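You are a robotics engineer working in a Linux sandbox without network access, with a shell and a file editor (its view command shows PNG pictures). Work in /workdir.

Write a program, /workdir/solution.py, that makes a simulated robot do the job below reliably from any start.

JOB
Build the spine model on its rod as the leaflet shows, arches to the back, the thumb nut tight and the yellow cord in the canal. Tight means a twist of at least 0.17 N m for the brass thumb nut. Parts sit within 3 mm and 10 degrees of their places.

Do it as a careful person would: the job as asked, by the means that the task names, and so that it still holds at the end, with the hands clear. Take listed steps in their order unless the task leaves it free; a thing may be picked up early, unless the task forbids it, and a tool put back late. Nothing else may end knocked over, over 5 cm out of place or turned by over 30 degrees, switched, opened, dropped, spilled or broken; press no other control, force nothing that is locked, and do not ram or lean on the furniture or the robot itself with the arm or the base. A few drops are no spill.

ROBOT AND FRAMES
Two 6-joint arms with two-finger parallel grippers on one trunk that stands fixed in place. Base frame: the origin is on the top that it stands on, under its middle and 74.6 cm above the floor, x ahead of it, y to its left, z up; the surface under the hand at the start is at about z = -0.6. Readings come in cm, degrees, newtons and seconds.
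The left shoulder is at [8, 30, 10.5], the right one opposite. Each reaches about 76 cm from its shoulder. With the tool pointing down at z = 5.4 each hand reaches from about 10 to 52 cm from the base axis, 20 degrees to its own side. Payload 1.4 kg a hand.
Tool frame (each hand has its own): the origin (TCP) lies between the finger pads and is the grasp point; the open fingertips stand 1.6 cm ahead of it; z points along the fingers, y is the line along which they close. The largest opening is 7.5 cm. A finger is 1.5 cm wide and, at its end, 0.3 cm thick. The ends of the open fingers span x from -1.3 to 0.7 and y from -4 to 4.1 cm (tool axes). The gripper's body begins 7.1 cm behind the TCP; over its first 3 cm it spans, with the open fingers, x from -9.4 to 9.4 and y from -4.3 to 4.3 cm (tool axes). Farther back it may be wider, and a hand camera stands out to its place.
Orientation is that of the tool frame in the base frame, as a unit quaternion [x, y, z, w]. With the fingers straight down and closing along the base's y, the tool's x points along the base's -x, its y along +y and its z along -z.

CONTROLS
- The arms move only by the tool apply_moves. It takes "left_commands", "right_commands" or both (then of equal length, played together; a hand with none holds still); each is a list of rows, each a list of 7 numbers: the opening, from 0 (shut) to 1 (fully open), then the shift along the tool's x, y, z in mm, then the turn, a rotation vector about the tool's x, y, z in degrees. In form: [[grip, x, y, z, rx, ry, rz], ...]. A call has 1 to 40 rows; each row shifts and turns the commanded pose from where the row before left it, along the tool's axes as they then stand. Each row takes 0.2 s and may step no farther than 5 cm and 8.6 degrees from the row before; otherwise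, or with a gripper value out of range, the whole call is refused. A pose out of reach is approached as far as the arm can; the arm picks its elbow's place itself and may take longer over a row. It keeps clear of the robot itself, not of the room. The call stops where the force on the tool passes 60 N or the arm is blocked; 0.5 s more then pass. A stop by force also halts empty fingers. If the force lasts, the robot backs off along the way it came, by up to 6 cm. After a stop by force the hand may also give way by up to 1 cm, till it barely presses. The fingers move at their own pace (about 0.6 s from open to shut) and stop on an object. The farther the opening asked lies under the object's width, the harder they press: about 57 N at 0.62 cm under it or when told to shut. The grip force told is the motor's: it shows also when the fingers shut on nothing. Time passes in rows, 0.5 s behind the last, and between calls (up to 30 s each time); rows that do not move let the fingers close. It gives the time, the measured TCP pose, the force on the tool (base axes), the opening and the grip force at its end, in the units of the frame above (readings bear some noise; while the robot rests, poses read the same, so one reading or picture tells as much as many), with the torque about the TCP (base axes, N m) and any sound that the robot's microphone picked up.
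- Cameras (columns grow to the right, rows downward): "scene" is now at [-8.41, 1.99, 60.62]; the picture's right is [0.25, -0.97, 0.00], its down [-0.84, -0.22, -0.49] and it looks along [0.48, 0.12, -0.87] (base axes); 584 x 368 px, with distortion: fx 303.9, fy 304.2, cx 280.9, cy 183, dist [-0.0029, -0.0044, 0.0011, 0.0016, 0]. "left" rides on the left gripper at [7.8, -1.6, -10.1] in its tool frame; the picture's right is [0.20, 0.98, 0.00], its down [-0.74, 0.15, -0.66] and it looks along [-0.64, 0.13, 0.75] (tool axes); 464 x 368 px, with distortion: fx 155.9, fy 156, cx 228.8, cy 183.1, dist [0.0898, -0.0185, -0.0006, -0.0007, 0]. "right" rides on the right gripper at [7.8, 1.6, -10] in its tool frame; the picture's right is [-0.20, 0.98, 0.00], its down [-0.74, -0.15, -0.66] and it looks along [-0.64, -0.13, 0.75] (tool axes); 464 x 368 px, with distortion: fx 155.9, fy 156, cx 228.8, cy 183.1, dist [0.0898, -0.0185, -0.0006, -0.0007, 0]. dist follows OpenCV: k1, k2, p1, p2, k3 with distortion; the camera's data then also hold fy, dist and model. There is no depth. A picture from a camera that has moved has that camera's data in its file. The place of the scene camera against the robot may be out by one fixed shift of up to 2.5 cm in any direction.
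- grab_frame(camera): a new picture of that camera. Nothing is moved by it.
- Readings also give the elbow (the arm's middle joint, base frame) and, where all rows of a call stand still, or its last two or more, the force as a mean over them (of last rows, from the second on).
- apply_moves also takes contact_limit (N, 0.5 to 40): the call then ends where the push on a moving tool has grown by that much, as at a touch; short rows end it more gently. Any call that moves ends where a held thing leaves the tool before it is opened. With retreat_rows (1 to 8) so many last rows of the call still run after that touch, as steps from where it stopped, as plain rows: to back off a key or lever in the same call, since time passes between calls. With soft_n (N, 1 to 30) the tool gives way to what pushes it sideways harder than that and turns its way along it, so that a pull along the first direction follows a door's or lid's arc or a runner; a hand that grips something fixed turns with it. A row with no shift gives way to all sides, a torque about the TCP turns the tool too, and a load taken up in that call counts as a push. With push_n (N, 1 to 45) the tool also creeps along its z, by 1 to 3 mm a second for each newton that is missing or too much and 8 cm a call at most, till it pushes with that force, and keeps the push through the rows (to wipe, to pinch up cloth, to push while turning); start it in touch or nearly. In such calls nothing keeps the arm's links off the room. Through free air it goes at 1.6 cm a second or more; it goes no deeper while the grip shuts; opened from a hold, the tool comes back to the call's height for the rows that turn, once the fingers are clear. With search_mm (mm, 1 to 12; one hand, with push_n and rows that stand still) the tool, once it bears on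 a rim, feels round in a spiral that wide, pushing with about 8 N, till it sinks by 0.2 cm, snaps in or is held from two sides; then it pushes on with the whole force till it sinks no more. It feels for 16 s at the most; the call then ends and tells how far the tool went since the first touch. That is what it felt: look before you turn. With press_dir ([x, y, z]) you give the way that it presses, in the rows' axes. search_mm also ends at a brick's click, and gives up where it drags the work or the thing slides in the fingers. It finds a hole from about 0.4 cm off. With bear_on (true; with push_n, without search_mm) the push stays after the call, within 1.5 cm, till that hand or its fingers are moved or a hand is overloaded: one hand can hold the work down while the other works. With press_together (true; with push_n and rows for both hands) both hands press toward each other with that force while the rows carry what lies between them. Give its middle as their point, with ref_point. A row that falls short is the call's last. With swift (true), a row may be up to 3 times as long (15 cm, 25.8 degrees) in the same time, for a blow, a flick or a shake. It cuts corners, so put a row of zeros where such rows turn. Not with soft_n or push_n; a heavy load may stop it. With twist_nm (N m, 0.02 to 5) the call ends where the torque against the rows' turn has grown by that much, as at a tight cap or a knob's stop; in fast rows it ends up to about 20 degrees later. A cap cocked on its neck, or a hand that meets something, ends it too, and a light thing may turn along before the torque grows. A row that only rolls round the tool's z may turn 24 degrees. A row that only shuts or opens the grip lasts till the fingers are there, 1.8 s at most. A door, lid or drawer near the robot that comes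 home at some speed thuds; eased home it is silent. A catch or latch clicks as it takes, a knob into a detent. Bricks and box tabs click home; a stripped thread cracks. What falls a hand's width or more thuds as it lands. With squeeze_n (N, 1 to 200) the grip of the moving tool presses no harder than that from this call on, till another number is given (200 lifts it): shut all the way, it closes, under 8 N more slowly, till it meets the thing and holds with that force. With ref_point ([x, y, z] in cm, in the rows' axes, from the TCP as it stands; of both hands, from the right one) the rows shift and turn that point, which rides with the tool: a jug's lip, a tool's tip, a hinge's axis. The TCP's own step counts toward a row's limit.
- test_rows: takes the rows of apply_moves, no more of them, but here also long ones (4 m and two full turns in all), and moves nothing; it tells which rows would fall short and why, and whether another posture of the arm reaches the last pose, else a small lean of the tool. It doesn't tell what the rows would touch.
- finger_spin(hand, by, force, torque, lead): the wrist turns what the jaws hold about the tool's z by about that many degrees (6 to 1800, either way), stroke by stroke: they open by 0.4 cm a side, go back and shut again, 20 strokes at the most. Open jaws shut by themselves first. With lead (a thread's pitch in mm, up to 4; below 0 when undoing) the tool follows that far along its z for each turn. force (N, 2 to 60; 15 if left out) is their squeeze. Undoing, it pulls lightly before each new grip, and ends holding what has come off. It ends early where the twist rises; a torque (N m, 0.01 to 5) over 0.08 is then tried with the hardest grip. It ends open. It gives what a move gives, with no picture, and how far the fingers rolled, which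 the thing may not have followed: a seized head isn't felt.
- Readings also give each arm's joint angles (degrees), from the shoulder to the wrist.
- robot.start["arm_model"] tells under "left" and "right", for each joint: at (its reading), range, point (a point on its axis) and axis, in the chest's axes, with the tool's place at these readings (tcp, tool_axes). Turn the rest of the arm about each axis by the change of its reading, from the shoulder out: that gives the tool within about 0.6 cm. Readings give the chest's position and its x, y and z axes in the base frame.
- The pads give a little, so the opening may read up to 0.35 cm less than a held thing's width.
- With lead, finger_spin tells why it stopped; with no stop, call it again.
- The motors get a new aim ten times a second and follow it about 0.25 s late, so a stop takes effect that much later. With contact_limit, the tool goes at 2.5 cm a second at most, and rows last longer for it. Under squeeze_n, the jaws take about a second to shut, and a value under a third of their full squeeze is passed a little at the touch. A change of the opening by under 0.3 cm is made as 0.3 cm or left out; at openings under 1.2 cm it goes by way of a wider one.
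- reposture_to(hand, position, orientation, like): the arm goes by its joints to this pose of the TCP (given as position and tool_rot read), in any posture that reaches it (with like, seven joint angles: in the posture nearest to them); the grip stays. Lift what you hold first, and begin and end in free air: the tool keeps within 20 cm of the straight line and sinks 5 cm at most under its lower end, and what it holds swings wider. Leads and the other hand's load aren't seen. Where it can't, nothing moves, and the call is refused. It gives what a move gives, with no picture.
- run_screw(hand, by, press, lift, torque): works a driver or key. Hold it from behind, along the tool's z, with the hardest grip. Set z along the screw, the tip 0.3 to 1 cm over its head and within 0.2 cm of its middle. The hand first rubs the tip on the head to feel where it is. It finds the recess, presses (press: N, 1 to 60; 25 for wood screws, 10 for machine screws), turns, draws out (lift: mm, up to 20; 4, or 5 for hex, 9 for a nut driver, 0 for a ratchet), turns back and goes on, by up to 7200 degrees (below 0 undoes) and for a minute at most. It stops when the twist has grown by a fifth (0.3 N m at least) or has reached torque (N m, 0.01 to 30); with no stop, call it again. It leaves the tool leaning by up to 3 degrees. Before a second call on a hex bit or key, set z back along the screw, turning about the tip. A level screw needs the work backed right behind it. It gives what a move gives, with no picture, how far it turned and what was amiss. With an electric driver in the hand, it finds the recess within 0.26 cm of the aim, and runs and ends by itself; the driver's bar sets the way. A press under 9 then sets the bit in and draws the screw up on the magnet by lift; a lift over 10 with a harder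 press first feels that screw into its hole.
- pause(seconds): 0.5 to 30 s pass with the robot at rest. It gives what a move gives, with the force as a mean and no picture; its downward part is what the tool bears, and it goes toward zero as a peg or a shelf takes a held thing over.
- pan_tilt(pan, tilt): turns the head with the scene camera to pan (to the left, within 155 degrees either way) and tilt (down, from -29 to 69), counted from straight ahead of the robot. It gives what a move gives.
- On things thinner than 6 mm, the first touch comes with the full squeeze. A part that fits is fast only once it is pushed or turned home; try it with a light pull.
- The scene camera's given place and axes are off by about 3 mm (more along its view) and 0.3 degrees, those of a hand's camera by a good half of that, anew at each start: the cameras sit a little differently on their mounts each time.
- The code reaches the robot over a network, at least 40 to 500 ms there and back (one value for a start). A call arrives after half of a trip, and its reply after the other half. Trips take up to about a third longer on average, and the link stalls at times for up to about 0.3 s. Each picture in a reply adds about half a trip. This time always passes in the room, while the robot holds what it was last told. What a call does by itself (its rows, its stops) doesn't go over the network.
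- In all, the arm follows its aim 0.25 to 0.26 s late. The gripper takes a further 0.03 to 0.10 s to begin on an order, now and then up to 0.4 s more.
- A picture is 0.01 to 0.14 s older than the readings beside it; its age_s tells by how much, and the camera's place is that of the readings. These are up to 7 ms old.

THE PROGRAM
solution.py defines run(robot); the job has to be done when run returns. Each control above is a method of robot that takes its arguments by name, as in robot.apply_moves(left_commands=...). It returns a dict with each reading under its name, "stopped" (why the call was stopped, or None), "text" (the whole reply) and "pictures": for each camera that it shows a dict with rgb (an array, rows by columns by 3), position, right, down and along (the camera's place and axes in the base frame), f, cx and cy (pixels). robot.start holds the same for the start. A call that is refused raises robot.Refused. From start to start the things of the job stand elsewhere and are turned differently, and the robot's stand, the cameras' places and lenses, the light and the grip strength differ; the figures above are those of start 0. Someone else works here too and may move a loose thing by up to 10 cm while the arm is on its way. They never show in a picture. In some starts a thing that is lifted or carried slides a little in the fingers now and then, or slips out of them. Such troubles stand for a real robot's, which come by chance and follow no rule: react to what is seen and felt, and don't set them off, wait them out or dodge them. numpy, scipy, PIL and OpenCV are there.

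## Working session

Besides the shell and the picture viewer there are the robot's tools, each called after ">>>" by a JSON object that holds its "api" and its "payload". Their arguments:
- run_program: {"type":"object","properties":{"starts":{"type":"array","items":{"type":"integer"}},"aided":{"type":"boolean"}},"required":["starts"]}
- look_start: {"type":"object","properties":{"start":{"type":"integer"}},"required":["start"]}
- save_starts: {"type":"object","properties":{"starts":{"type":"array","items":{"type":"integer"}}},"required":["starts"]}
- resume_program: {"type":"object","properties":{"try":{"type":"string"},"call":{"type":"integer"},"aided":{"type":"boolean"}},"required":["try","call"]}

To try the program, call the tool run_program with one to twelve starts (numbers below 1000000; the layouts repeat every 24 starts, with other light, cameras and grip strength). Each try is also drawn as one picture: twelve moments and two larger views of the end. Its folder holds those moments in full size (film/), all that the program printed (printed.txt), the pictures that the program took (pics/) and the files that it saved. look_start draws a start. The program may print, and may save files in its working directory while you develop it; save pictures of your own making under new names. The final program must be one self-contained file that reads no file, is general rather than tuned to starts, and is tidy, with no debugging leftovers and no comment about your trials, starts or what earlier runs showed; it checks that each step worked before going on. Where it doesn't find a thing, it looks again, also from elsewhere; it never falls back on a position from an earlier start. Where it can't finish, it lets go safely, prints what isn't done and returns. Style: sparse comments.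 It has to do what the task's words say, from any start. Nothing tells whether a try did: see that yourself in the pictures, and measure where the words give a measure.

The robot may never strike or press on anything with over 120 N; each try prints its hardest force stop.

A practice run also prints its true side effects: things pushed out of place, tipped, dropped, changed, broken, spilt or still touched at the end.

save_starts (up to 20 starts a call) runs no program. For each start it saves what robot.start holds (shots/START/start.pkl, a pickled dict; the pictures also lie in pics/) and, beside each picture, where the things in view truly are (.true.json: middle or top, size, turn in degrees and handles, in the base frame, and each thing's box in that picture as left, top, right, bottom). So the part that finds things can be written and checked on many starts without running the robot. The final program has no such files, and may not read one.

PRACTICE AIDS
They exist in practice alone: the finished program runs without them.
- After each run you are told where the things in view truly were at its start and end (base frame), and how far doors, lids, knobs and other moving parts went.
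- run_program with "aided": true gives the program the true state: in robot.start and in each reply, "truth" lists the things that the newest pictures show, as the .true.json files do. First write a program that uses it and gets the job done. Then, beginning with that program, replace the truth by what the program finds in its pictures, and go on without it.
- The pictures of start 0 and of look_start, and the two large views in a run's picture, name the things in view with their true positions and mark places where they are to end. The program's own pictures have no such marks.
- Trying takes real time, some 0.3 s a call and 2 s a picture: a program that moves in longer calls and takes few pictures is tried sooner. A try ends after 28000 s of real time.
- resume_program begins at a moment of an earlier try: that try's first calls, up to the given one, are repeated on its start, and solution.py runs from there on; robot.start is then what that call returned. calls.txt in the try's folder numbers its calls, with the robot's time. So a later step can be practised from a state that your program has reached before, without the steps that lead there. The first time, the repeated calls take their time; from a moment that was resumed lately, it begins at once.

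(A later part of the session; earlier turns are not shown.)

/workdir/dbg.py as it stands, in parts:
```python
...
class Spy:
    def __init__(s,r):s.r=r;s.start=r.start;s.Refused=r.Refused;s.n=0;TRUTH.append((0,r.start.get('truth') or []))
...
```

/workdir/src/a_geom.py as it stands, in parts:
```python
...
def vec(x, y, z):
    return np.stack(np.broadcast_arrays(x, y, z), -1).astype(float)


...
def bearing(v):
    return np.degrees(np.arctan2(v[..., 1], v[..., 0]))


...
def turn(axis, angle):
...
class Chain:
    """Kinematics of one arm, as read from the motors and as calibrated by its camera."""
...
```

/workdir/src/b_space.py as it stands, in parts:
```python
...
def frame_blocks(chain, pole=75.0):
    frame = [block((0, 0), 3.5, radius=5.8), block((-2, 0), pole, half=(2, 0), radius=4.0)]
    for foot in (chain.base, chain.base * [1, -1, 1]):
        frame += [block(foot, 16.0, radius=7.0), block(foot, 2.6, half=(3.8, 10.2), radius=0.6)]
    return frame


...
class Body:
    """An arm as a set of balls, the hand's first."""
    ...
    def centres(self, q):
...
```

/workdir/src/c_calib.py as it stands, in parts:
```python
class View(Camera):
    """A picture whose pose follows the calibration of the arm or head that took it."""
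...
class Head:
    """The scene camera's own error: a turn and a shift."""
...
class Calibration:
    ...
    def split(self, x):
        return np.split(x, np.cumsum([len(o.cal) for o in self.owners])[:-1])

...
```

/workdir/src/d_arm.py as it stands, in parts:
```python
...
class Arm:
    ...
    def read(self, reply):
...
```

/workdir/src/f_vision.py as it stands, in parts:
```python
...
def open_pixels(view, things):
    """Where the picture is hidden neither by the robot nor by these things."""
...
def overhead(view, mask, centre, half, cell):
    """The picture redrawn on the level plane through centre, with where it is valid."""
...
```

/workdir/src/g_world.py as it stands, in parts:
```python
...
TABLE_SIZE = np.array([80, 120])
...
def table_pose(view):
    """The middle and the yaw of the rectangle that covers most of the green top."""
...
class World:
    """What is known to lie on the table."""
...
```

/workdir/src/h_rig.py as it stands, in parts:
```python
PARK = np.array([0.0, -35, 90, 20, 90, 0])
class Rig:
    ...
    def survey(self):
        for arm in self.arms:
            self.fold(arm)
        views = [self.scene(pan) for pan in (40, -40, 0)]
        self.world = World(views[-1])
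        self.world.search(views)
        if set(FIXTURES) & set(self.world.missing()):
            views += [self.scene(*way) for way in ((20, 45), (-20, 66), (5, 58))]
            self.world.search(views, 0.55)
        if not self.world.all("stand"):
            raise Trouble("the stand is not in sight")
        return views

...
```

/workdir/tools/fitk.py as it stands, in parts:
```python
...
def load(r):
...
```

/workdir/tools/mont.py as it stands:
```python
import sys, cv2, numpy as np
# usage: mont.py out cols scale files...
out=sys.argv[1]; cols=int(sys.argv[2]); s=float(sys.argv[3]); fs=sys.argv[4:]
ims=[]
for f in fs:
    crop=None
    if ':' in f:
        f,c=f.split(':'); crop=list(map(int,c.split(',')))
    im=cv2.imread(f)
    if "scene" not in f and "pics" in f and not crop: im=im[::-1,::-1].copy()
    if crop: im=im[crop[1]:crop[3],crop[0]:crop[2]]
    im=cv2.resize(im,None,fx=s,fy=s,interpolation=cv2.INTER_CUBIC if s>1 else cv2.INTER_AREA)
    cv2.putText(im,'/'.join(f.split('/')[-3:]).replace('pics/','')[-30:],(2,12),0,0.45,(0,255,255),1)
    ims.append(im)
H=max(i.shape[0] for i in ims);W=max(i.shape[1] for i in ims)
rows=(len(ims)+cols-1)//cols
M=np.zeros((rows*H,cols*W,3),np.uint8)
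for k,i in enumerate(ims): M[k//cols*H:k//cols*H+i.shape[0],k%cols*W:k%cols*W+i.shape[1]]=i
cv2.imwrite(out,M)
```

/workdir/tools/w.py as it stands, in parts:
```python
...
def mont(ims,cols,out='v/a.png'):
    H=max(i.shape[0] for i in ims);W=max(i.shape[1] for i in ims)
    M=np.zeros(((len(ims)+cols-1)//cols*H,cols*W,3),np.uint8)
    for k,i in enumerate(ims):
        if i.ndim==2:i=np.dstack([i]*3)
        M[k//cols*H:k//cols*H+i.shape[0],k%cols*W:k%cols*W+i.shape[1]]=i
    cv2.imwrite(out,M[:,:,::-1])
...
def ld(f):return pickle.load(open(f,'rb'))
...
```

```bash
cd /workdir; cut -c1-170 runs/049_start204/printed.txt | head -30; ls runs/049_start204 runs/049_start204/film; ls runs/049_start204/pics | grep png | tail -30 | tr '\n' ' '; tail -75 runs/049_start204/calls.txt | cut -c1-110
```

```text
A view is left out: the right arm stopped: stopped in row 19 (right hand): the force on the tool passed its limit at 64 N (the readings are from after the stop); the comm
A view is left out: the right arm stopped: stopped in row 19 (right hand): the force on the tool passed its limit at 68 N (the readings are from after the stop); the comm
A view is left out: the right arm stopped: stopped in row 15 (right hand): the force on the tool passed its limit at 73 N (the readings are from after the stop); the comm
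A view is left out: the right arm stopped: stopped in row 16 (right hand): the force on the tool passed its limit at 72 N (the readings are from after the stop); the comm
A view is left out: the right arm stopped: stopped in row 10 (right hand): the arm was blocked (hand on something outside); the commanded pose is now the measured one
A view is left out: the right arm stopped: stopped in row 17 (right hand): the force on the tool passed its limit at 72 N (the readings are from after the stop); the comm
A view is left out: the right arm stopped: stopped in row 6 (right hand): the force on the tool passed its limit at 78 N (the readings are from after the stop); the comma
Trouble: the right arm stopped: stopped in row 25 (right hand): the arm was blocked (hand on something outside); the commanded pose is now the measured one
Trouble: the right arm stopped: stopped in row 7 (right hand): the arm was blocked (forearm on something outside); the commanded pose is now the measured one
Trouble: the right arm stopped: stopped in row 7 (right hand): the arm was blocked (forearm on something outside); the commanded pose is now the measured one
Trouble: the right arm stopped: stopped in row 6 (right hand): the arm was blocked (forearm on something outside); the commanded pose is now the measured one
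Trouble: the right arm stopped: stopped in row 6 (right hand): the arm was blocked (forearm on something outside); the commanded pose is now the measured one
Trouble: the right arm stopped: stopped in row 6 (right hand): the arm was blocked (forearm on something outside); the commanded pose is now the measured one
Not done: mounting the yellow, mounting the disc, mounting the green, mounting the disc, mounting the blue, mounting the disc, mounting the purple, mounting the collar, m
runs/049_start204:
calls.txt
film
film.png
pics
printed.txt
solution.py

runs/049_start204/film:
00_0s.png
01_51s.png
02_91s.png
03_160s.png
04_234s.png
05_354s.png
06_459s.png
07_566s.png
08_663s.png
09_789s.png
10_813s.png
11_838s.png
199_scene.png 213_scene.png 216_left.png 228_scene.png 231_left.png 238_scene.png 248_scene.png 251_left.png 262_scene.png 265_left.png 272_scene.png 282_scene.png 284_scene.png 286_left.png 294_left.png 298_right.png 300_right.png 303_left.png 310_left.png 312_left.png 314_left.png 317_right.png 321_left.png 324_right.png 328_right.png 335_scene.png 341_scene.png 347_scene.png 353_scene.png 359_scene.png 259 640.5 s apply_moves
260 644.4 s apply_moves
261 645.4 s reposture_to
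262 648.4 s apply_moves
263 649.4 s reposture_to
264 653.7 s apply_moves
265 657.6 s apply_moves
266 657.9 s grab_frame
267 662.9 s apply_moves
268 668.0 s apply_moves
269 668.2 s grab_frame
270 675.4 s apply_moves
271 675.7 s grab_frame
272 682.9 s apply_moves
273 688.0 s apply_moves
274 688.2 s grab_frame
275 694.2 s apply_moves
276 698.3 s apply_moves
277 699.3 s reposture_to
278 702.5 s apply_moves
279 706.1 s apply_moves
280 706.3 s grab_frame
281 712.4 s apply_moves
282 712.6 s grab_frame
283 720.3 s apply_moves
284 720.6 s grab_frame
285 725.6 s apply_moves
286 730.5 s apply_moves
287 730.8 s grab_frame
288 737.0 s apply_moves
289 743.2 s apply_moves
290 743.5 s grab_frame
291 750.3 s apply_moves
292 754.6 s apply_moves
293 754.9 s grab_frame
294 759.4 s apply_moves
295 760.4 s reposture_to
296 766.5 s apply_moves
297 766.8 s grab_frame
298 789.3 s reposture_to
299 795.1 s apply_moves
300 796.0 s reposture_to
301 796.9 s apply_moves
302 797.9 s reposture_to
303 798.1 s grab_frame
304 800.2 s reposture_to
305 802.3 s apply_moves
306 803.3 s reposture_to
307 804.3 s apply_moves
308 805.2 s reposture_to
309 805.4 s grab_frame
310 807.6 s reposture_to
311 809.6 s apply_moves
312 810.6 s reposture_to
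313 811.5 s apply_moves
314 812.4 s reposture_to
315 812.7 s grab_frame
316 814.8 s reposture_to
317 816.7 s apply_moves
318 817.7 s reposture_to
319 818.6 s apply_moves
320 819.6 s reposture_to
321 819.8 s grab_frame
322 822.0 s reposture_to
323 823.8 s apply_moves
324 824.7 s reposture_to
325 825.7 s apply_moves
326 826.6 s reposture_to
327 826.8 s grab_frame
328 829.0 s reposture_to
329 830.9 s apply_moves
330 831.9 s reposture_to
331 832.8 s apply_moves
332 833.8 s reposture_to
333 837.8 s apply_moves
```

View /workdir/runs/049_start204/film.png

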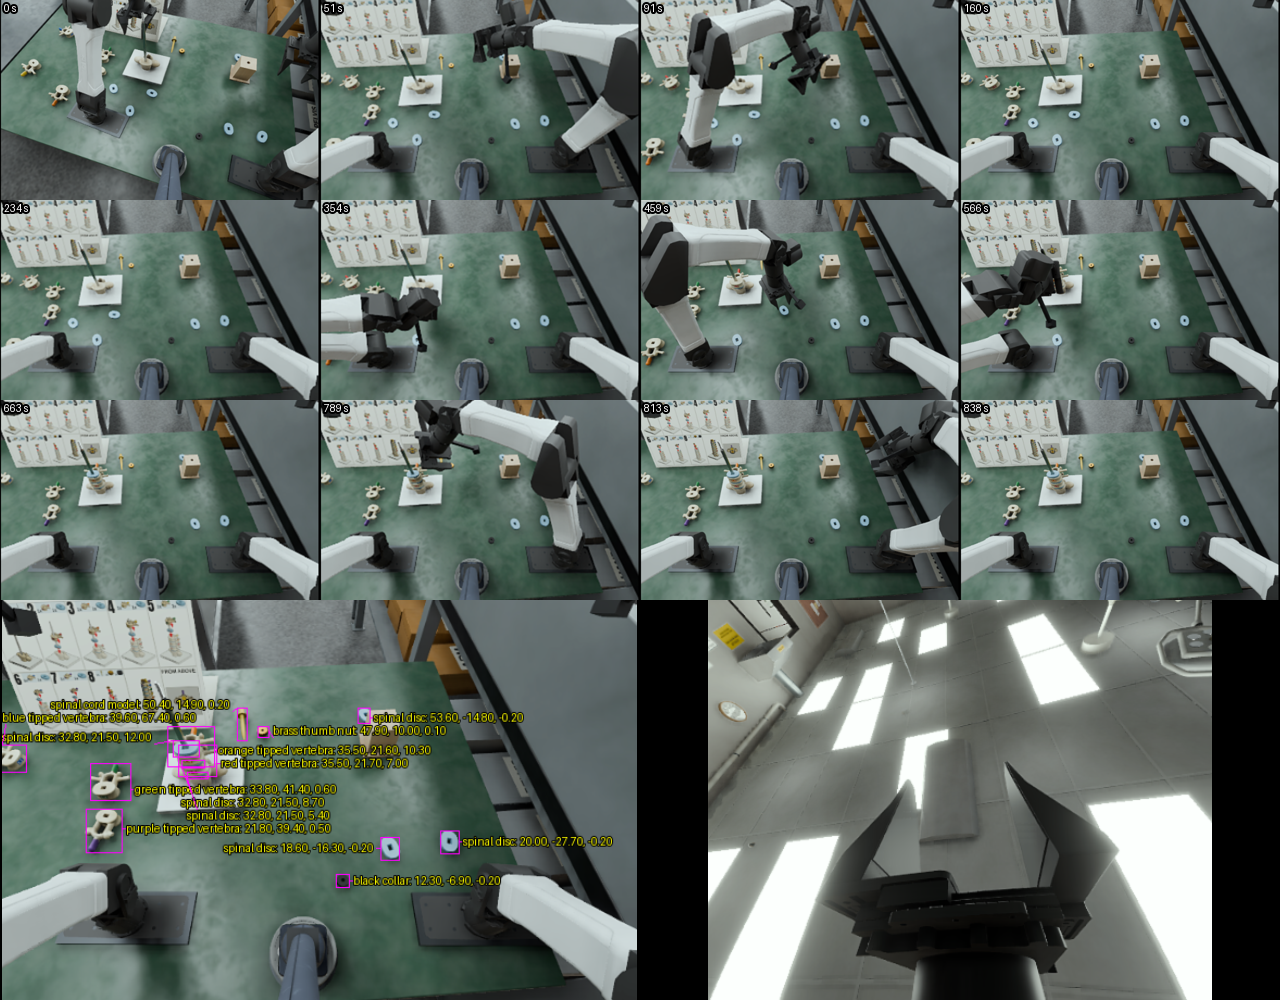

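```bash
cd /workdir && cat src/g_world.py; cat tools/w.py
```

```text
STOCK = {"stand": 1, "leaflet": 1, "holder": 1, "vertebra": 6, "nut": 1, "cord": 1, "disc": 6, "collar": 1}
FIXTURES, SMALL = ("stand", "leaflet", "holder"), ("nut", "cord", "disc", "collar")
TABLE_SIZE = np.array([80, 120])
SURE = 0.7


def table_pose(view):
    """The middle and the yaw of the rectangle that covers most of the green top."""
    image, valid, points = overhead(view, gripper_free(view), vec(35, 0, 0), 100, 1.0)
    green, points = np.log(image[valid > 0] + 10) @ [-0.6, 1, -0.4], points[valid > 0]
    level = 0.4 * np.median(green[norm(points - [25, 0, 0]) < 20]) + 0.6 * np.percentile(green, 30)
    fits = []
    for yaw in np.arange(-45, 45, 1.5):
        cells = np.histogram2d(*(points[green > level] @ turn(2, yaw)).T[:2], np.arange(-120.5, 121))[0]
        covered = cv2.GaussianBlur(cv2.blur(cells, (TABLE_SIZE[::-1] + 1).tolist()), (0, 0), 2)
        fits.append((covered.max(), yaw, np.unravel_index(covered.argmax(), covered.shape)))
    _, yaw, (x, y) = max(fits)
    return turn(2, yaw) @ vec(x - 120, y - 120, 0), yaw


def shows(view, mask, thing):
    eye = view.p - thing.p
    if unit(eye)[2] < 0.45 or norm(eye) / view.matrix[0, 0] > 0.3 + 0.01 * thing.shape.radius:
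        return False
    pixels = view.project(thing.placed(thing.shape.points))[None].astype(np.float32)
    return cv2.remap(mask, pixels, None, cv2.INTER_NEAREST).mean() > (0.7 if thing.kind in FIXTURES else 0.92)


def hue(colour):
    return bearing(colour @ np.array([[1, 0], [-0.5, 0.866], [-0.5, -0.866]]))


class World:
    """What is known to lie on the table."""

    def __init__(self, view):
        self.middle, self.yaw = table_pose(view)
        self.things, self.refuted = [], []

    def all(self, kind):
        return [t for t in self.things if kind in (t.kind, family(t.kind))]

    def parts(self):
        return [t for t in self.things if t.kind not in FIXTURES and t.p[2] < SACRUM_TOP / 2]

    def missing(self):
        return [kind for kind, count in STOCK.items() if len(self.all(kind)) < count]

    def lacking(self):
        return [kind for kind in self.missing() if kind not in FIXTURES]

    def inset(self, points):
        """How far inside the table's edge the points lie."""
        return (TABLE_SIZE / 2 - abs((points - self.middle) @ turn(2, self.yaw))[..., :2]).min(-1)

    def blocks(self, *skip):
        return [b for t in self.things if t not in skip for b in t.blocks()]

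    def obstacles(self, *skip):
        left = heading(self.yaw + 90)
        return self.blocks(*skip) + [block(self.middle - 112 * left, 99, self.yaw, (99, 50)),
                                     block(self.middle + 120 * left, 15, self.yaw, (99, 50))]

    def mask(self, view, *skip):
        key = np.array(self.blocks(*skip)).tobytes()
        if key not in view.masks:
            view.masks = dict(list(view.masks.items())[-2:])
            view.masks[key] = open_pixels(view, [t for t in self.things if t not in skip])
        return view.masks[key]

    def mask_for(self, view, thing):
        """Where nothing can hide the thing; of the parts, only the cord can lie on a disc."""
        if thing.kind in FIXTURES:
            return self.mask(view, *[t for t in self.things if t.p[2] < SACRUM_TOP])
        return self.mask(view, *[t for t in self.parts() if (t.kind, thing.kind) != ("cord", "disc")])

    def seeds(self, view, mask, kind):
        """The places on the table that stand out most in the thing's own colour."""
        shape, cell = SHAPES[kind], 0.5
        image, valid, points = overhead(view, mask, self.middle + shape.height * UP, 150, cell)
        rays = view.p - points
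        valid = (valid > 0) & (self.inset(points) > 1) & (unit(rays)[..., 2] > 0.35) & (norm(rays) < 0.45 * view.matrix[0, 0])
        if not valid.any():
            return []
        table = np.median(image[valid], 0)
        image[~valid] = table
        ground = table if kind in FIXTURES else cv2.medianBlur(image.astype(np.uint8), 31)
        likeness = ((image - ground) @ OPPONENT) @ unit((shape.colours[TOP] - shape.colours[TABLE]) @ OPPONENT)
        likeness = cv2.GaussianBlur(likeness, (0, 0), min(0.25 * shape.width, 4) / cell + 0.5) * valid
        peaks = (likeness == ndimage.maximum_filter(likeness, int(shape.radius / cell) + 5)) & (likeness > 4)
        return points[peaks][np.argsort(-likeness[peaks])[:4 if kind in FIXTURES else 2 * STOCK[kind] + 6]] * [1, 1, 0]

    def candidates(self, view, kind):
        mask = self.mask(view, *self.things if kind == "leaflet" else ())
        radius = {"stand": 8, "leaflet": 20, "cord": 4}.get(kind, 0.6 * SHAPES[kind].width)
        for p in self.seeds(view, self.mask(view), kind):
            thing = locate(view, mask, Thing(kind, p, self.yaw), radius, 32 if kind in ("stand", "leaflet") else 180)
            if kind == "leaflet":
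                thing = locate(view, mask, thing, 12, 16)  # its outline changes with the place it is seen at
            if thing.score > 0.45:
                thing = identify(view, mask, thing, 3) if kind == "vertebra" else thing
                thing.score -= max(0.55 - unit(view.p - thing.p)[2], 0)
                yield thing

    def taken(self, found, *skip):
        """Whether another thing of its family is known to lie there."""
        return any(norm(t.p - found.p) < 2.6 for t in self.all(family(found.kind)) if t not in skip)

    def seek(self, views, kind, least):
        found = [list(self.candidates(view, kind)) for view in views]

        def backing(thing):
            return sum(sorted(max([t.score for t in seen if norm(t.p - thing.p) < 3], default=0) for seen in found)[-3:])

        for thing in sorted(itertools.chain(*found), key=lambda t: -t.score - 0.2 * backing(t)):
            doubt = 0.1 * sum(family(t.kind) == kind and norm(t.p - thing.p) < 4 for t in self.refuted)
            blocks = self.blocks(*[t for t in self.things if {t.kind, kind} == {"cord", "disc"}])
            apart = block_distance(thing.p, blocks + views[0].robot[0]) > (3 if kind in FIXTURES else -0.4)
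            if kind == "leaflet":
                apart = apart and all(block_distance(t.p, thing.blocks()) > 6 for t in self.all("stand"))
            if kind in self.missing() and thing.score > least + doubt and apart and not self.taken(thing):
                good, shown = self.sightings(views, thing, 2)
                if len(good) >= 0.4 * shown or kind in FIXTURES:
                    self.things.append(thing)

    def search(self, views, least=0.62):
        """Look for the missing things in these pictures, the large ones and the sure fits first."""
        for kind in self.missing():
            self.seek(views, kind, SURE if kind in SMALL else least)
        for kind in self.missing():
            if kind in SMALL and least < SURE:
                self.seek(views, kind, least)
        self.name_vertebrae()

    def sightings(self, views, thing, radius):
        """The good fits of a thing in the pictures that should show it, and the number of these pictures."""
        masks = [self.mask_for(view, thing) for view in views]
        fits = [(v, locate(v, mask, thing, radius, 16)) for v, mask in zip(views, masks) if shows(v, mask, thing)]
        return [(view, fit) for view, fit in fits if fit.score > 0.55], len(fits)

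    def review(self, views, radius):
        """Place each thing by all the pictures that should show it; drop a part where most of them don't."""
        sightings = []
        for thing in list(self.things):
            good, shown = self.sightings(views, thing, radius)
            if len(good) <= 0.39 * shown and thing.kind not in FIXTURES:
                self.things.remove(thing)
            elif good:
                weights = [(t.score - 0.5) * (v.matrix[0, 0] * v.p[2] / norm(v.p - t.p) ** 2) ** 2 for v, t in good]
                for name in ("p", "yaw", "score", "colours"):
                    setattr(thing, name, np.average([getattr(t, name) for _, t in good], 0, weights))
                sightings.append(good)
                if self.taken(thing, thing):
                    self.things.remove(thing)
        self.name_vertebrae()
        return sightings

    def revise(self, views):
        """Forget the doubtful parts and look for them anew."""
        self.review(views, 1.0)
        self.things = [t for t in self.things if t.kind in FIXTURES or t.score > SURE]
        self.search(views)

    def track(self, view):
        """Follow the parts that this picture shows to have been moved."""
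        for thing in self.parts():
            mask = self.mask_for(view, thing)
            if shows(view, mask, thing) and locate(view, mask, thing, 1.5, 16).score < 0.5:
                found = locate(view, self.mask(view, thing), thing, 11)
                if found.score > SURE and not self.taken(found, thing):
                    thing.p, thing.yaw = found.p, found.yaw

    def drop(self, thing):
        self.things.remove(thing)
        self.refuted.append(thing)

    def name_vertebrae(self):
        bones = [t for t in self.parts() if family(t.kind) == "vertebra"]
        names = [name for name in TIPS if all(t in bones for t in self.all(name))]
        misfit = np.zeros((len(bones), len(names)))
        for row, bone in zip(misfit, bones):
            tip = bone.colours[TIP] * BONE / np.maximum(bone.colours[EXTRA] + bone.colours[TOP], 20)
            trust = min(np.ptp(tip) / 25, 1) * np.clip(4 * bone.score - 2, 0.2, 1)
            row += [trust * np.log1p((wrap(hue(tip) - hue(TIPS[name])) / 10) ** 2) for name in names]
            if bone.gauged:
                row += [2 * min(((bone.gauged - VERTEBRAE[name][0]) / 0.13) ** 2, 2) for name in names]
        for i, k in zip(*linear_sum_assignment(misfit)):
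            bones[i].kind = names[k]
import sys,pickle,json,glob,os,time
for _f in sorted(glob.glob('/workdir/src/[a-w]_*.py')):exec(compile(open(_f).read(),_f,'exec'))
np.set_printoptions(suppress=True,precision=2,linewidth=170)
def mont(ims,cols,out='v/a.png'):
    H=max(i.shape[0] for i in ims);W=max(i.shape[1] for i in ims)
    M=np.zeros(((len(ims)+cols-1)//cols*H,cols*W,3),np.uint8)
    for k,i in enumerate(ims):
        if i.ndim==2:i=np.dstack([i]*3)
        M[k//cols*H:k//cols*H+i.shape[0],k%cols*W:k%cols*W+i.shape[1]]=i
    cv2.imwrite(out,M[:,:,::-1])
def warp(cam,P,img=None):
    uv=cam.project(P).astype(np.float32);return cv2.remap(cam.rgb if img is None else img,uv[...,0],uv[...,1],cv2.INTER_CUBIC)
def ld(f):return pickle.load(open(f,'rb'))
def thing(t):
    n=t['name'];k=next((k for k in ('holder','stand','leaflet','disc','collar','nut','cord',*TIPS) if k in n.split()),None);c=vec(*t['centre'][:2],0);y=t['yaw']+90
    if k is None or k=='stand' and 'spine' not in n:return None
    if k in TIPS:c=c-heading(y)*(t['size'][1]-VERTEBRAE[k][1])/2
    if k=='stand':c=c-heading(y)*1.25
    if k=='cord':c=c-heading(y)*2.4
    return Thing(k,c,y)
def draw(v,things,s=2,col=(255,0,255),im=None):
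    im=cv2.resize(v.rgb,None,fx=s,fy=s,interpolation=cv2.INTER_CUBIC) if im is None else im
    for t in things:
        for pts,l in t.shape.solids:
            uv=(v.project(pts@turn(2,t.yaw).T+t.p)+.5)*s-.5;cv2.polylines(im,[cv2.convexHull((uv*16).astype(np.int32))],True,col,1,cv2.LINE_AA,4)
    return im
def crop(v,t,size=300,others=()):
    uv=v.project(t.shape.points@turn(2,t.yaw).T+t.p);c=(uv.min(0)+uv.max(0))/2;s=min(size/(np.ptp(uv,axis=0).max()*1.15+6),8)
    im=cv2.getRectSubPix(draw(v,[t,*others],s),(size,size),tuple(map(float,(c+.5)*s)));cv2.putText(im,'%s %.2f'%(t.kind,t.score),(2,12),0,.45,(255,255,0));return im
def load_run(name,call=None):
    d=sorted(glob.glob(f'/workdir/runs/*{name}'))[-1];D=ld(d+'/D.pkl')
    ch={s:Chain(D['start'],s) for s in('left','right')};ch['scene']=Head()
    Ss=sorted(glob.glob(d+'/S*.pkl'),key=lambda f:int(os.path.basename(f)[1:-4]));S=ld(d+f'/S{call}.pkl' if call else Ss[0]) if Ss else None
    if S:
        for k,c in zip(('left','right','scene'),S['cals']):ch[k].cal=c
    V=[]
    for p in D['pics']:
        v=View(dict(p['pic'],rgb=cv2.imdecode(p['pic']['rgb'],1)),ch[p['side']],p['q'],p['play'],p['opening']);v.t=p['t'];v.side=p['side']
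        balls=np.vstack([np.c_[Body(ch[s],7.5).centres(q),Body(ch[s],7.5).radii] for s,q in zip(('left','right'),p['qs']) if s!=p['side']])
        v.robot=frame_blocks(ch['left'],12.0),balls*[1,1,1,1.25];V.append(v)
    W=World.__new__(World)
    if S:
        W.middle,W.yaw,W.refuted,W.things=S['middle'],S['yaw'],[],[]
        for t in S['things']:x=Thing.__new__(Thing);x.__dict__.update(t);W.things.append(x)
    return D,V,W,ch
def job(name,call=None):
    D,V,W,ch=load_run(name,call)
    class R:start=D['start'];Refused=Exception
    j=Builder(R);j.calibration.adopt(np.concatenate([ch[k].cal for k in('left','right','scene')]));j.world=W;j.builder=j.arms[0];j.D,j.V=D,V
    for v in V:v.owner=dict(zip(('left','right','scene'),j.calibration.owners))[v.side]
    for a in j.arms:a.q=a.aim=a.goal=PARK
    return j
def scatter(P,title,w=380,h=280):
    im=np.full((h,w,3),255,np.uint8);xy=np.array([p[:2] for p in P],float);lo,hi=xy.min(0),xy.max(0)
    f=lambda x,y:(int(35+(x-lo[0])/(hi[0]-lo[0])*(w-45)),int(h-20-(y-lo[1])/(hi[1]-lo[1])*(h-40)))
    for a in(0,1):
        st=10**np.floor(np.log10((hi[a]-lo[a])/1.6))
        for t in np.arange(np.ceil(lo[a]/st),hi[a]/st)*st:
            p,q=(f(t,lo[1]),f(t,hi[1])) if a==0 else (f(lo[0],t),f(hi[0],t));cv2.line(im,p,q,(225,225,225));cv2.putText(im,f'{t:.2g}',(p[0]-10,h-5) if a==0 else (0,p[1]+4),0,.35,(0,0,0))
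    for p in P:cv2.circle(im,f(*p[:2]),2 if len(p)<4 or p[3] else 3,p[2],-1 if len(p)<4 or p[3] else 1)
    cv2.putText(im,title,(40,12),0,.45,(0,0,0));return im
```

```bash
cd /workdir && cat src/f_vision.py; ls runs/049_start204/pics | grep png | tr '\n' ' '
```

```text
# brightness, red against green, yellow against blue
OPPONENT = np.array([[0.33, 0.34, 0.33], [1.0, -1.0, 0.0], [0.35, 0.35, -0.7]], np.float32).T


def fill(image, corners, value):
    hull = cv2.convexHull(np.rint(np.clip(corners, -3000, 3000) * 16).astype(np.int32))
    cv2.fillConvexPoly(image, hull, value, shift=4)


def block_solid(x, y, yaw, a, b, radius, top):
    rim = oval(2, 2, 0) * (radius + 0.2 + 0.06 * b) + np.clip(oval(3.2, 3.2, 0), -1, 1) * [a, b, 0]
    return np.vstack([rim @ turn(2, yaw).T + [x, y, z] for z in np.linspace(0, top, 6)])


def open_pixels(view, things):
    """Where the picture is hidden neither by the robot nor by these things."""
    mask = np.ones(view.rgb.shape[:2], np.uint8)
    solids = [block_solid(*b) for b in view.robot[0]] + [blob(ball[3], ball[:3]) for ball in view.robot[1]]
    for thing in things:
        if thing.kind == "cord":
            solids += [thing.placed(blob(0.15, *points[::4])) for points, _ in thing.shape.solids]
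        else:
            solids += [block_solid(*b) for b in thing.blocks()]
    for points in solids:
        ahead = unit(points - view.p) @ view.rot[:, 2] > 0.3
        if ahead.sum() > 2:
            fill(mask, view.project(points[ahead]), 0)
    return mask & gripper_free(view)


def overhead(view, mask, centre, half, cell):
    """The picture redrawn on the level plane through centre, with where it is valid."""
    steps = np.arange(-half, half + 1) * cell
    points = centre + vec(steps, steps[:, None], 0)
    pixels = view.project(points).astype(np.float32)
    blur = max(0.4 * cell * view.matrix[0, 0] / norm(centre - view.p), 0.3)
    image = cv2.remap(cv2.GaussianBlur(view.rgb, (0, 0), blur), pixels, None, cv2.INTER_LINEAR)
    valid = cv2.remap(mask, pixels, None, cv2.INTER_NEAREST) * ((points - view.p) @ view.rot[:, 2] > 1)
    return image.astype(np.float32), valid.astype(np.float32), points


def paint(shape, yaw, eye, half, cell, pixel):
    """How much of each cell of the plane of its top each paint of the shape covers, seen from eye."""
    size, count = 2 * half + 1, len(shape.colours)
    labels = np.zeros((3 * size, 3 * size), np.uint8)
    for points, label in shape.solids:
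        rays = points @ turn(2, yaw).T - eye
        flat = eye[:2] + rays[:, :2] * (shape.height - eye[2]) / np.minimum(rays[:, 2:], -1)
        fill(labels, 3 * (flat / cell + half) + 1, label)
    cover = np.array([cv2.resize((labels == k).astype(np.float32), (size, size), interpolation=cv2.INTER_AREA)
                      for k in range(count)])
    near = cv2.distanceTransform((cover[1:].sum(0) < 0.5).astype(np.uint8), cv2.DIST_L2, 3)
    cover = ndimage.gaussian_filter(cover, (0, *[max(0.6 * pixel / cell, 0.4)] * 2))
    return cover * (near <= rim_width(shape, cell) / cell)


def rim_width(shape, cell):
    return max(0.5 + 0.06 * shape.width, 3 * cell)


def summit(values):
    """Where a parabola through three values peaks, counted from the middle one."""
    if len(values) < 3:
        return 0.0
    return (values[2] - values[0]) / max(4 * values[1] - 2 * values[0] - 2 * values[2], 1e-9)


def match(view, mask, guess, radius, yaws, cell):
    """The best fit of a thing within radius of the guess, by correlation with its painted likeness."""
    shape, eye = guess.shape, view.p - guess.p
    pixel = norm(eye) / view.matrix[0, 0]
    rise = shape.points[:, 2] - shape.height
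    spread = norm(shape.points[:, :2]) * (eye[2] - shape.height) + abs(rise) * norm(eye[:2])
    half = int((min((spread / np.maximum(eye[2] - shape.points[:, 2], 1)).max(), 4 * shape.radius)
                + rim_width(shape, cell)) / cell) + 1
    reach = int(radius / cell) + 1
    image, valid, _ = overhead(view, mask, guess.p + shape.height * UP, half + reach, cell)
    if valid.sum() < 20:
        return Thing(guess.kind, guess.p, guess.yaw)
    colours = shape.colours if guess.colours is None else guess.colours
    covers = np.array([paint(shape, yaw, eye, half, cell, pixel) for yaw in yaws])
    support = covers.sum(1, keepdims=True)
    channels = OPPONENT * [0.4 if guess.kind == "cord" else 1, 1, 1]
    model = np.einsum("nkyx,kc->ncyx", covers, ((colours - colours[TABLE]) @ channels).astype(np.float32))
    seen = np.moveaxis((image - colours[TABLE]) @ channels, -1, 0)[None].astype(np.float32) * valid
    power = (model ** 2).sum(1, keepdims=True) / np.maximum(support, 1e-3)
    size = [fft.next_fast_len(len(valid), True)] * 2
    seen, seen2, there, model, model2, inside = (fft.rfft2(a, size) for a in (
        seen, (seen ** 2).sum(1, keepdims=True), valid[None, None], model, power, support))

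    def total(product):
        return fft.irfft2(product, size)[..., :2 * reach + 1, :2 * reach + 1]

    count = np.maximum(total(there * inside.conj())[:, 0], 1)
    seen_sum, model_sum = total(seen * inside.conj()), total(there * model.conj())
    shared = total((seen * model.conj()).sum(1)) - (seen_sum * model_sum).sum(1) / count
    seen_power = total(seen2 * inside.conj())[:, 0] - (seen_sum ** 2).sum(1) / count + 40 * count
    model_power = abs(total(there * model2.conj())[:, 0])
    shown = np.minimum(count / (support.sum((2, 3))[..., None] + 1), model_power / (power.sum((2, 3))[..., None] + 1))
    model_power += 20 * count - (model_sum ** 2).sum(1) / count
    score = shared / np.sqrt(abs(seen_power * model_power)) * np.clip(shown * 2.5 - 0.25, 0, shown ** 0.25)
    k, row, col = np.unravel_index(score.argmax(), score.shape)
    shift = vec(col + summit(score[k, row, col - 1:col + 2]) - reach, row + summit(score[k, row - 1:row + 2, col]) - reach, 0)
    yaw = np.interp(k + summit(score[k - 1:k + 2].max((1, 2), initial=-1)), range(len(yaws)), yaws)
    window = np.s_[row:row + 2 * half + 1, col:col + 2 * half + 1]
    cover = (covers[k] * valid[window]).reshape(len(colours), -1)
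    unseen = np.where(np.arange(len(colours))[:, None] == TIP, BONE, colours)
    colours = np.linalg.solve(cover @ cover.T + 0.1 * np.eye(len(colours)),
                              cover @ image[window].reshape(-1, 3) + 0.1 * unseen)
    return Thing(guess.kind, guess.p + shift * cell, yaw, score[k, row, col], colours)


def contrast(thing, palette):
    """1 where its upper faces stand out from the table as in the palette, less where they are faint."""
    seen, known = ((c[TOP:TIP:EXTRA - TOP] - c[TABLE]) @ OPPONENT for c in (thing.colours, palette))
    return np.clip(((seen * known).sum(1) + 100) / ((known * known).sum(1) + 200) * 2, 0, 1).min()


def tinted(thing):
    """1 where a disc is bluish, the collar plain and a vertebra's tip of one of the six colours; else less."""
    blue = np.log(np.maximum(thing.colours, 1) + 8) @ [-1, 0, 1]
    if thing.kind == "disc":
        return np.interp(blue[TOP], (-0.06, 0.02), (0.85, 1))
    if thing.kind == "collar":
        return np.interp(abs(blue[TOP] - blue[TABLE] + 0.04), (0.1, 0.25), (1, 0.8))
    if family(thing.kind) != "vertebra":
        return 1
    seen, known = ((c - thing.colours[TABLE]) @ OPPONENT[:, 1:] for c in (thing.colours[TIP], list(TIPS.values())))
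    along = unit(known) @ seen
    return np.interp((along * unit(known).dot(unit(seen + 1e-6)) ** 8 / norm(known)).max(), (0.2, 0.5), (0.82, 1))


def locate(view, mask, guess, radius, swing=180):
    """Find a thing near the guess and up to swing degrees from its yaw, first roughly, then finely."""
    shape = guess.shape
    pixel = norm(view.p - guess.p) / view.matrix[0, 0]
    swing, step = min(swing, shape.period / 2), 15 if guess.kind == "disc" else 8
    rough = max(0.2, shape.radius / 25)
    yaws = guess.yaw + step * np.arange(-(swing // step), swing // step + 1)
    palettes = [np.vstack([table, top, shape.colours[SIDE:]])
                for table in (shape.colours[TABLE], GLARE) for top in (shape.colours[TOP], *SHEENS.get(guess.kind, ()))]
    first = found = strongest(match(view, mask, Thing(guess.kind, guess.p, colours=c), radius, yaws, rough) for c in palettes)
    if first.score > 0.3:
        for cell, step in ((max(rough / 2, 0.7 * pixel), step / 2.5), (max(rough / 3, 0.6 * pixel), step / 4)):
            found = match(view, mask, found, 1.5 * rough, found.yaw + step * np.arange(-1, 2)[::1 if shape.period else 3], cell)
        found.score = (first.score + found.score) / 2 - HANDICAP.get(guess.kind, 0)
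        found.score *= max(contrast(found, c) for c in palettes) * tinted(found)
    return found


def identify(view, mask, guess, radius):
    """Find a part that may be turned any way; a vertebra is tried as each of the six."""
    kinds = TIPS if family(guess.kind) == "vertebra" else [guess.kind]
    return strongest(locate(view, mask, Thing(kind, guess.p, guess.yaw), radius) for kind in kinds)


def rod_place(views, guess, yaw, low, high, radius=None):
    """The place near the guess where both edges of the bar, or of a round piece, show most sharply in all views."""
    steps, heights = np.arange(-0.9, 0.91, 0.02), np.linspace(low, high, 60)
    shifts = vec(steps, steps[:, None], 0)
    across = np.arange(-2.2, 2.21, 0.02)
    votes = 0
    for view in views:
        side = heading(bearing(guess - view.p) + 90)
        pixels = view.project(guess + across[:, None] * side + heights[:, None, None] * UP).astype(np.float32)
        strip = cv2.remap(view.rgb.astype(np.float32), pixels, None, cv2.INTER_CUBIC)
        rows = cv2.remap(gripper_free(view), pixels, None, cv2.INTER_NEAREST)[:, 40:-40].all(1)
        edges = np.sqrt(norm(ndimage.gaussian_filter1d(strip, 2, axis=1, order=1)))[rows].sum(0) / (rows.sum() + 10)
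        half = radius or abs(side @ turn(2, yaw)) @ [0.275, 0.425, 0]
        votes = votes + np.sqrt(np.interp(shifts @ side - half, across, edges) * np.interp(shifts @ side + half, across, edges))
    return guess + shifts.reshape(-1, 3)[(cv2.GaussianBlur(votes, (0, 0), 1.5) / (2 + norm(shifts) ** 2)).argmax()]


def finger_middle(views):
    """Where the middle between the open fingers lies along the tool's y, as the hand's camera sees it."""
    poses = [(v, *v.owner.pose(v.q, v.play)) for v in views]
    image = np.mean([v.rgb for v in views], (0, 3), np.float32)
    edge, shifts = np.linspace([(-0.6, 0, 1.3)], [(-2.0, 0, -0.2)], 20), np.arange(-0.6, 0.61, 0.02)
    found = []
    for side in (-1, 1):
        points = edge + vec(0, side * Arm.SPAN / 2 + shifts, 0)
        pixels = np.mean([v.project(p + points @ rot.T) for v, p, rot in poses], 0)
        strip = cv2.remap(image, pixels.astype(np.float32), None, cv2.INTER_CUBIC).mean(0)
        found.append(shifts[np.argmin(side * ndimage.gaussian_filter1d(strip, 2, order=1))])
    return np.clip(np.mean(found), -0.25, 0.25)
000_left.png 000_right.png 000_scene.png 008_scene.png 010_scene.png 012_scene.png 015_right.png 017_right.png 020_right.png 022_right.png 025_right.png 028_right.png 030_right.png 034_left.png 037_left.png 039_left.png 042_left.png 044_left.png 047_left.png 049_left.png 052_left.png 055_left.png 057_left.png 059_left.png 062_left.png 063_scene.png 065_scene.png 068_left.png 070_left.png 080_left.png 083_left.png 087_right.png 093_left.png 097_right.png 101_left.png 104_right.png 108_left.png 110_left.png 113_left.png 116_right.png 121_left.png 129_scene.png 139_scene.png 142_left.png 154_scene.png 157_left.png 164_scene.png 174_scene.png 177_left.png 189_scene.png 192_left.png 199_scene.png 213_scene.png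 216_left.png 228_scene.png 231_left.png 238_scene.png 248_scene.png 251_left.png 262_scene.png 265_left.png 272_scene.png 282_scene.png 284_scene.png 286_left.png 294_left.png 298_right.png 300_right.png 303_left.png 310_left.png 312_left.png 314_left.png 317_right.png 321_left.png 324_right.png 328_right.png 335_scene.png 341_scene.png 347_scene.png 353_scene.png 359_scene.png 
```

```bash
cd /workdir && cat src/c_calib.py | head -50; cat runs/049_start204/pics/012_scene.json | head -c 700; echo; cd runs/049_start204/pics; python3 /workdir/tools/mont.py /workdir/v/a.png 2 1 000_scene.png 008_scene.png 010_scene.png 012_scene.png
```

```text
class View(Camera):
    """A picture whose pose follows the calibration of the arm or head that took it."""

    def __init__(self, picture, owner, q=None, play=0.0, opening=0.0):
        super().__init__(picture)
        self.owner, self.q, self.play, self.opening = owner, q, play, opening
        self.told = self.p, self.rot
        self.robot, self.masks = ([], []), {}
        if q is not None:
            p, rot = owner.nominal(q)
            self.told = rot.T @ (self.p - p), rot.T @ self.rot
        self.update()

    def update(self):
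        p, rot = view_poses([self], self.owner.cal)
        self.p, self.rot = p[0], rot[0]


class Head:
    """The scene camera's own error: a turn and a shift."""

    SPREAD = np.array([.3, .3, .3, 1.5, 1.5, 1.5, .2, .2, .4])

    def __init__(self):
        self.cal = np.zeros(len(self.SPREAD))


def view_poses(views, cal):
    told_p, told_rot = (np.array([v.told[k] for v in views]) for k in (0, 1))
    if views[0].q is None:
        return told_p + cal[3:6] + told_rot @ cal[6:9], told_rot @ from_rotvec(cal[:3])
    p, rot = views[0].owner.pose(np.array([v.q for v in views]), np.array([v.play for v in views]), cal)
    return p + apply(rot, told_p + cal[19:22]), rot @ told_rot @ from_rotvec(cal[16:19])


def gripper_free(view):
    mask = np.ones(view.rgb.shape[:2], np.uint8)
    if view.q is not None:
        p, rot = view.owner.pose(view.q, view.play)
        finger = np.array([(0.5, 0, 1.8), (-0.4, 0, 1.8), (0.5, 0.6, 1.8), (-1.2, 0, -6.5), (-0.8, 3.0, -4.2),
                           (-1.2, 3.0, -6.5), (-8, 0, -6.5)]) + [0, view.opening / 2 - 0.15, 0]
        body = np.array(list(itertools.product((-9.4, -1.2), (-5.9, 5.9), (-5.6, -13))))
        for points in (finger, finger * [1, -1, 1], body):
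            fill(mask, view.project(p + points @ rot.T), 0)
    return mask


def features(view):
{"position": [-7.79, 0.01, 60.97], "right": [0.0016, -1.0, 0.0], "down": [-0.8484, -0.0013, -0.5294], "along": [0.5294, 0.0008, -0.8484], "f": 311.5, "cx": 280.9, "cy": 183.0, "fy": 311.8, "dist": [-0.0029, -0.0044, 0.0011, 0.0016, 0], "model": "radial", "age_s": 0.052}
```

View /workdir/v/a.png

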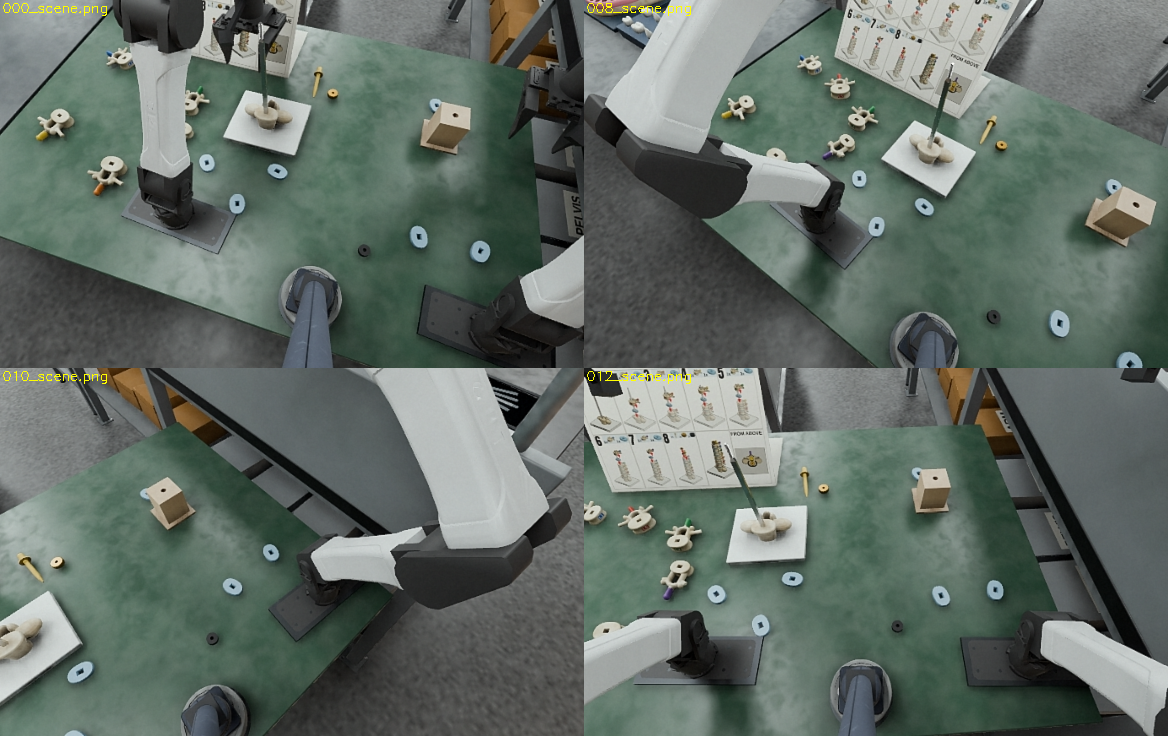

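```bash
cd /workdir && cat >> tools/w.py <<'EOF'
def pic(f):
    d=json.load(open(f[:-4]+'.json'));d['rgb']=cv2.imread(f)[:,:,::-1].copy();return d
_ST=None
def survey_views(d):
    global _ST
    _ST=_ST or ld('/workdir/shots/0/start.pkl')
    ch=[Chain(_ST,s) for s in('left','right')];balls=np.vstack([np.c_[Body(c,7.5).centres(PARK),Body(c,7.5).radii] for c in ch]);h=Head();V=[]
    for f in sorted(glob.glob(d+'/pics/*_scene.png'))[1:4]:
        v=View(pic(f),h);v.robot=frame_blocks(ch[0],12.0),balls*[1,1,1,1.25];V.append(v)
    return V
EOF
cat > /tmp/t.py <<'EOF'
exec(open('/workdir/tools/w.py').read())
R={}
for d in sorted(glob.glob('/workdir/runs/0[2-9]*_start*')):
    n=int(d.split('start')[1])
    try:V=survey_views(d)
    except Exception as e: continue
    if len(V)<3 or [round(bearing(v.rot[:,2])/10) for v in V]!=[4,-4,0]:continue
    R[n]=d
pickle.dump(R,open('v/surveys.pkl','wb'))
for n in sorted(R,key=lambda n:n%24):
    m,y=table_pose(survey_views(R[n])[-1]);print(n%24,n,m[:2].round(0),y,end=' | ')
EOF
python3 /tmp/t.py
```

```text
0 96 [36. 11.] -10.5 | 1 49 [38. -6.] 13.5 | 2 98 [ 30. -11.] 4.5 | 3 27 [31. 17.] 4.5 | 4 52 [33. 20.] 3.0 | 4 76 [32. 18.] 3.0 | 5 53 [32. 14.] -3.0 | 6 54 [34. 15.] -1.5 | 7 55 [ 37. -18.] 7.5 | 7 103 [ 38. -18.] 7.5 | 7 127 [ 37. -17.] 7.5 | 8 104 [35. 11.] -10.5 | 8 200 [35. 11.] -10.5 | 9 105 [34.  9.] -6.0 | 9 201 [35. 10.] -7.5 | 10 58 [32. 16.] -6.0 | 10 82 [32. 12.] -1.5 | 10 202 [33. 13.] -3.0 | 11 35 [34. -9.] 4.5 | 11 203 [35. -9.] 4.5 | 12 108 [31. 19.] 6.0 | 12 204 [30.  7.] 12.0 | 13 109 [32. 16.] -4.5 | 13 205 [32. 12.] -1.5 | 14 110 [ 37. -17.] 9.0 | 15 111 [ 35. -13.] 10.5 | 16 64 [30. 16.] 0.0 | 16 112 [30. 13.] 3.0 | 17 113 [34. 14.] -1.5 | 18 66 [ 35. -19.] -3.0 | 18 114 [ 35. -19.] -3.0 | 18 138 [ 36. -18.]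 -3.0 | 19 115 [34. 14.] -3.0 | 20 68 [ 35. -12.] 10.5 | 21 117 [32. 18.] 4.5 | 22 70 [35. 11.] -13.5 | 23 119 [31. 15.] -4.5 | 
```

```bash
cd /workdir && cat > /tmp/t.py <<'EOF'
exec(open('/workdir/tools/w.py').read())
R=ld('v/surveys.pkl');ims=[]
for n in (204,202,205,82,112,49,98,127,70,119,66,53):
    V=survey_views(R[n]);G=[]
    for v in V:
        image,valid,points=overhead(v,open_pixels(v,[]),vec(35,0,0),100,1.0)
        G.append(np.where(valid>0,np.log(image+10)@[-.6,1,-.4],np.nan))
    g=np.nanmax(G,0);im=np.dstack([np.clip((np.nan_to_num(g)+.1)*600,0,255)]*3).astype(np.uint8);im[np.isnan(g)]=(60,0,0)
    im=cv2.resize(np.ascontiguousarray(im.transpose(1,0,2)[::-1,::-1][25:175]),None,fx=1.5,fy=1.5);cv2.putText(im,str(n),(2,12),0,.45,(255,255,0));ims.append(im)
mont(ims,4)
EOF
python3 /tmp/t.py 2>/dev/null
```

```text
(no output)
```

View /workdir/v/a.png

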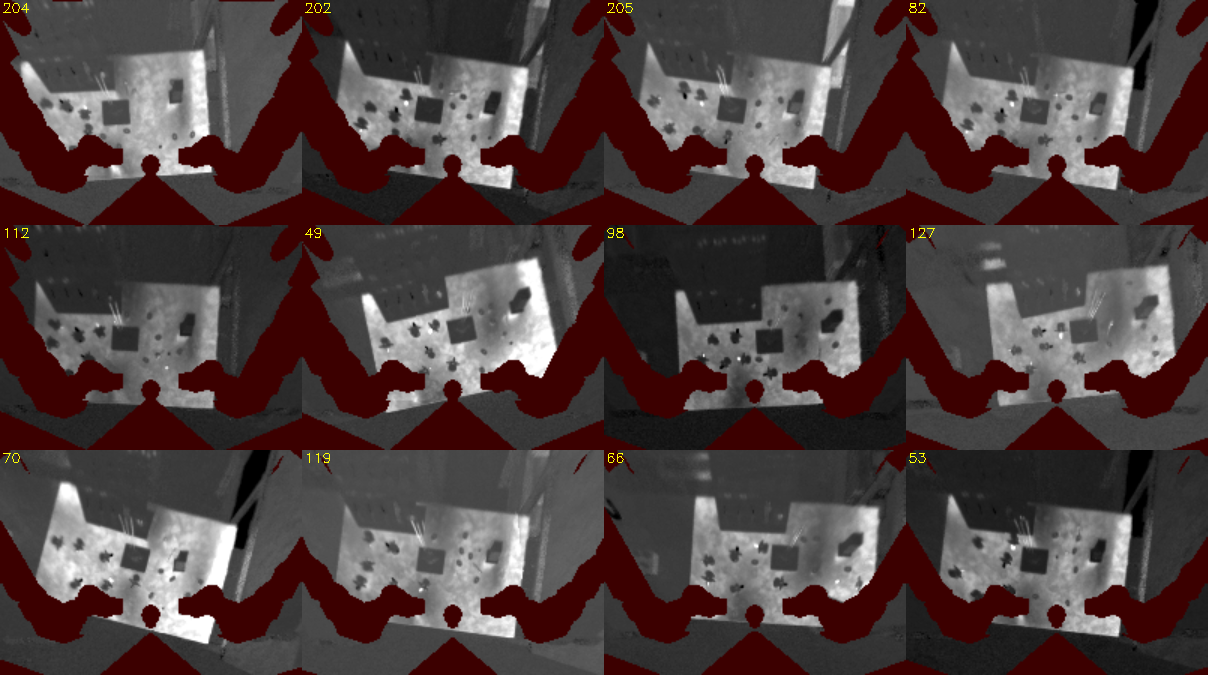

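```bash
cd /workdir && cat tools/ed.py && python3 - <<'EOF'
import re
s=open('src/g_world.py').read()
a=s.index('def table_pose');b=s.index('def shows')
s=s[:a]+'''def table_pose(views):
    """The middle and the yaw of the rectangle along whose edges the top's green falls off most."""
    centre, half, falls, fits = vec(35, 0, 0), 120, 0, []
    for view in views:
        image, valid, _ = overhead(view, open_pixels(view, []), centre, half, 1.0)
        slopes = np.clip(np.gradient(np.log(image + 10) @ [-0.6, 1, -0.4]), -0.06, 0.06) * cv2.erode(valid, None)
        falls = falls - np.gradient(slopes[0], axis=0) - np.gradient(slopes[1], axis=1)
    for yaw in range(-45, 45):
        inside = cv2.blur(ndimage.rotate(cv2.GaussianBlur(falls, (0, 0), 2), yaw, reshape=False, order=1), (TABLE_SIZE + 1).tolist())
        fits.append((inside.max(), yaw, np.unravel_index(inside.argmax(), inside.shape)))
    _, yaw, (y, x) = max(fits)
    return centre + turn(2, yaw) @ vec(x - half, y - half, 0), yaw


'''+s[b:]
s=s.replace('''    def __init__(self, view):
        self.middle, self.yaw = table_pose(view)''','''    def __init__(self, views):
        self.middle, self.yaw = table_pose(views)''')
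open('src/g_world.py','w').write(s)
s=open('src/h_rig.py').read().replace('World(views[-1])','World(views)');open('src/h_rig.py','w').write(s)
EOF
grep -n "World(" -r tools dbg.py src | head; cat > /tmp/t.py <<'EOF'
exec(open('/workdir/tools/w.py').read())
R=ld('v/surveys.pkl');L=ld('v/layouts.pkl');print(type(L),type(L[0]),str(L[0])[:300])
EOF
python3 /tmp/t.py
```

```text
def sub(p,*pairs):
    s=open(p).read()
    for a,b in zip(pairs[::2],pairs[1::2]):
        assert s.count(a)==1,(p,a,s.count(a));s=s.replace(a,b)
    open(p,'w').write(s)
def cut(p,a,b,new):
    s=open(p).read();i=s.index(a);j=s.index(b,i) if b else len(s);open(p,'w').write(s[:i]+new+s[j:])
tools/layouts.py:7:    W=World(v);W.search([v]);T=[t for t in map(thing,truth(n)) if t and W.inset(t.p)>-3]
tools/fix.py:6:    W=World(V[2]);out=[]
tools/tsurvey.py:10:    t0=time.time();W=World(views[0]);print(name,end='');W.search(views);dt=time.time()-t0;out=[]
tools/c38.py:13:    t0=time.time();W=World(V[3]);W.search([V[3]])
tools/prep.py:27:    t0=time.time();W=j.world=World(V[2]);W.search(V[:3]);a=report(W,T,2.0);t2=time.time()
src/h_rig.py:108:        self.world = World(views)
<class 'dict'> <class 'tuple'> (array([36.26, 11.53,  0.  ]), np.float64(-10.5), [('disc', array([20.5,  6.4,  0. ]), -96.0), ('red', array([46.83, 34.82,  0.  ]), -9.0), ('disc', array([49.1, -5.6,  0. ]), -16.0), ('orange', array([37.63, 54.57,  0.  ]), -157.0), ('disc', array([ 7.3, -9.5,  0. ]), 75.0), ('yellow', array([51.01
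```

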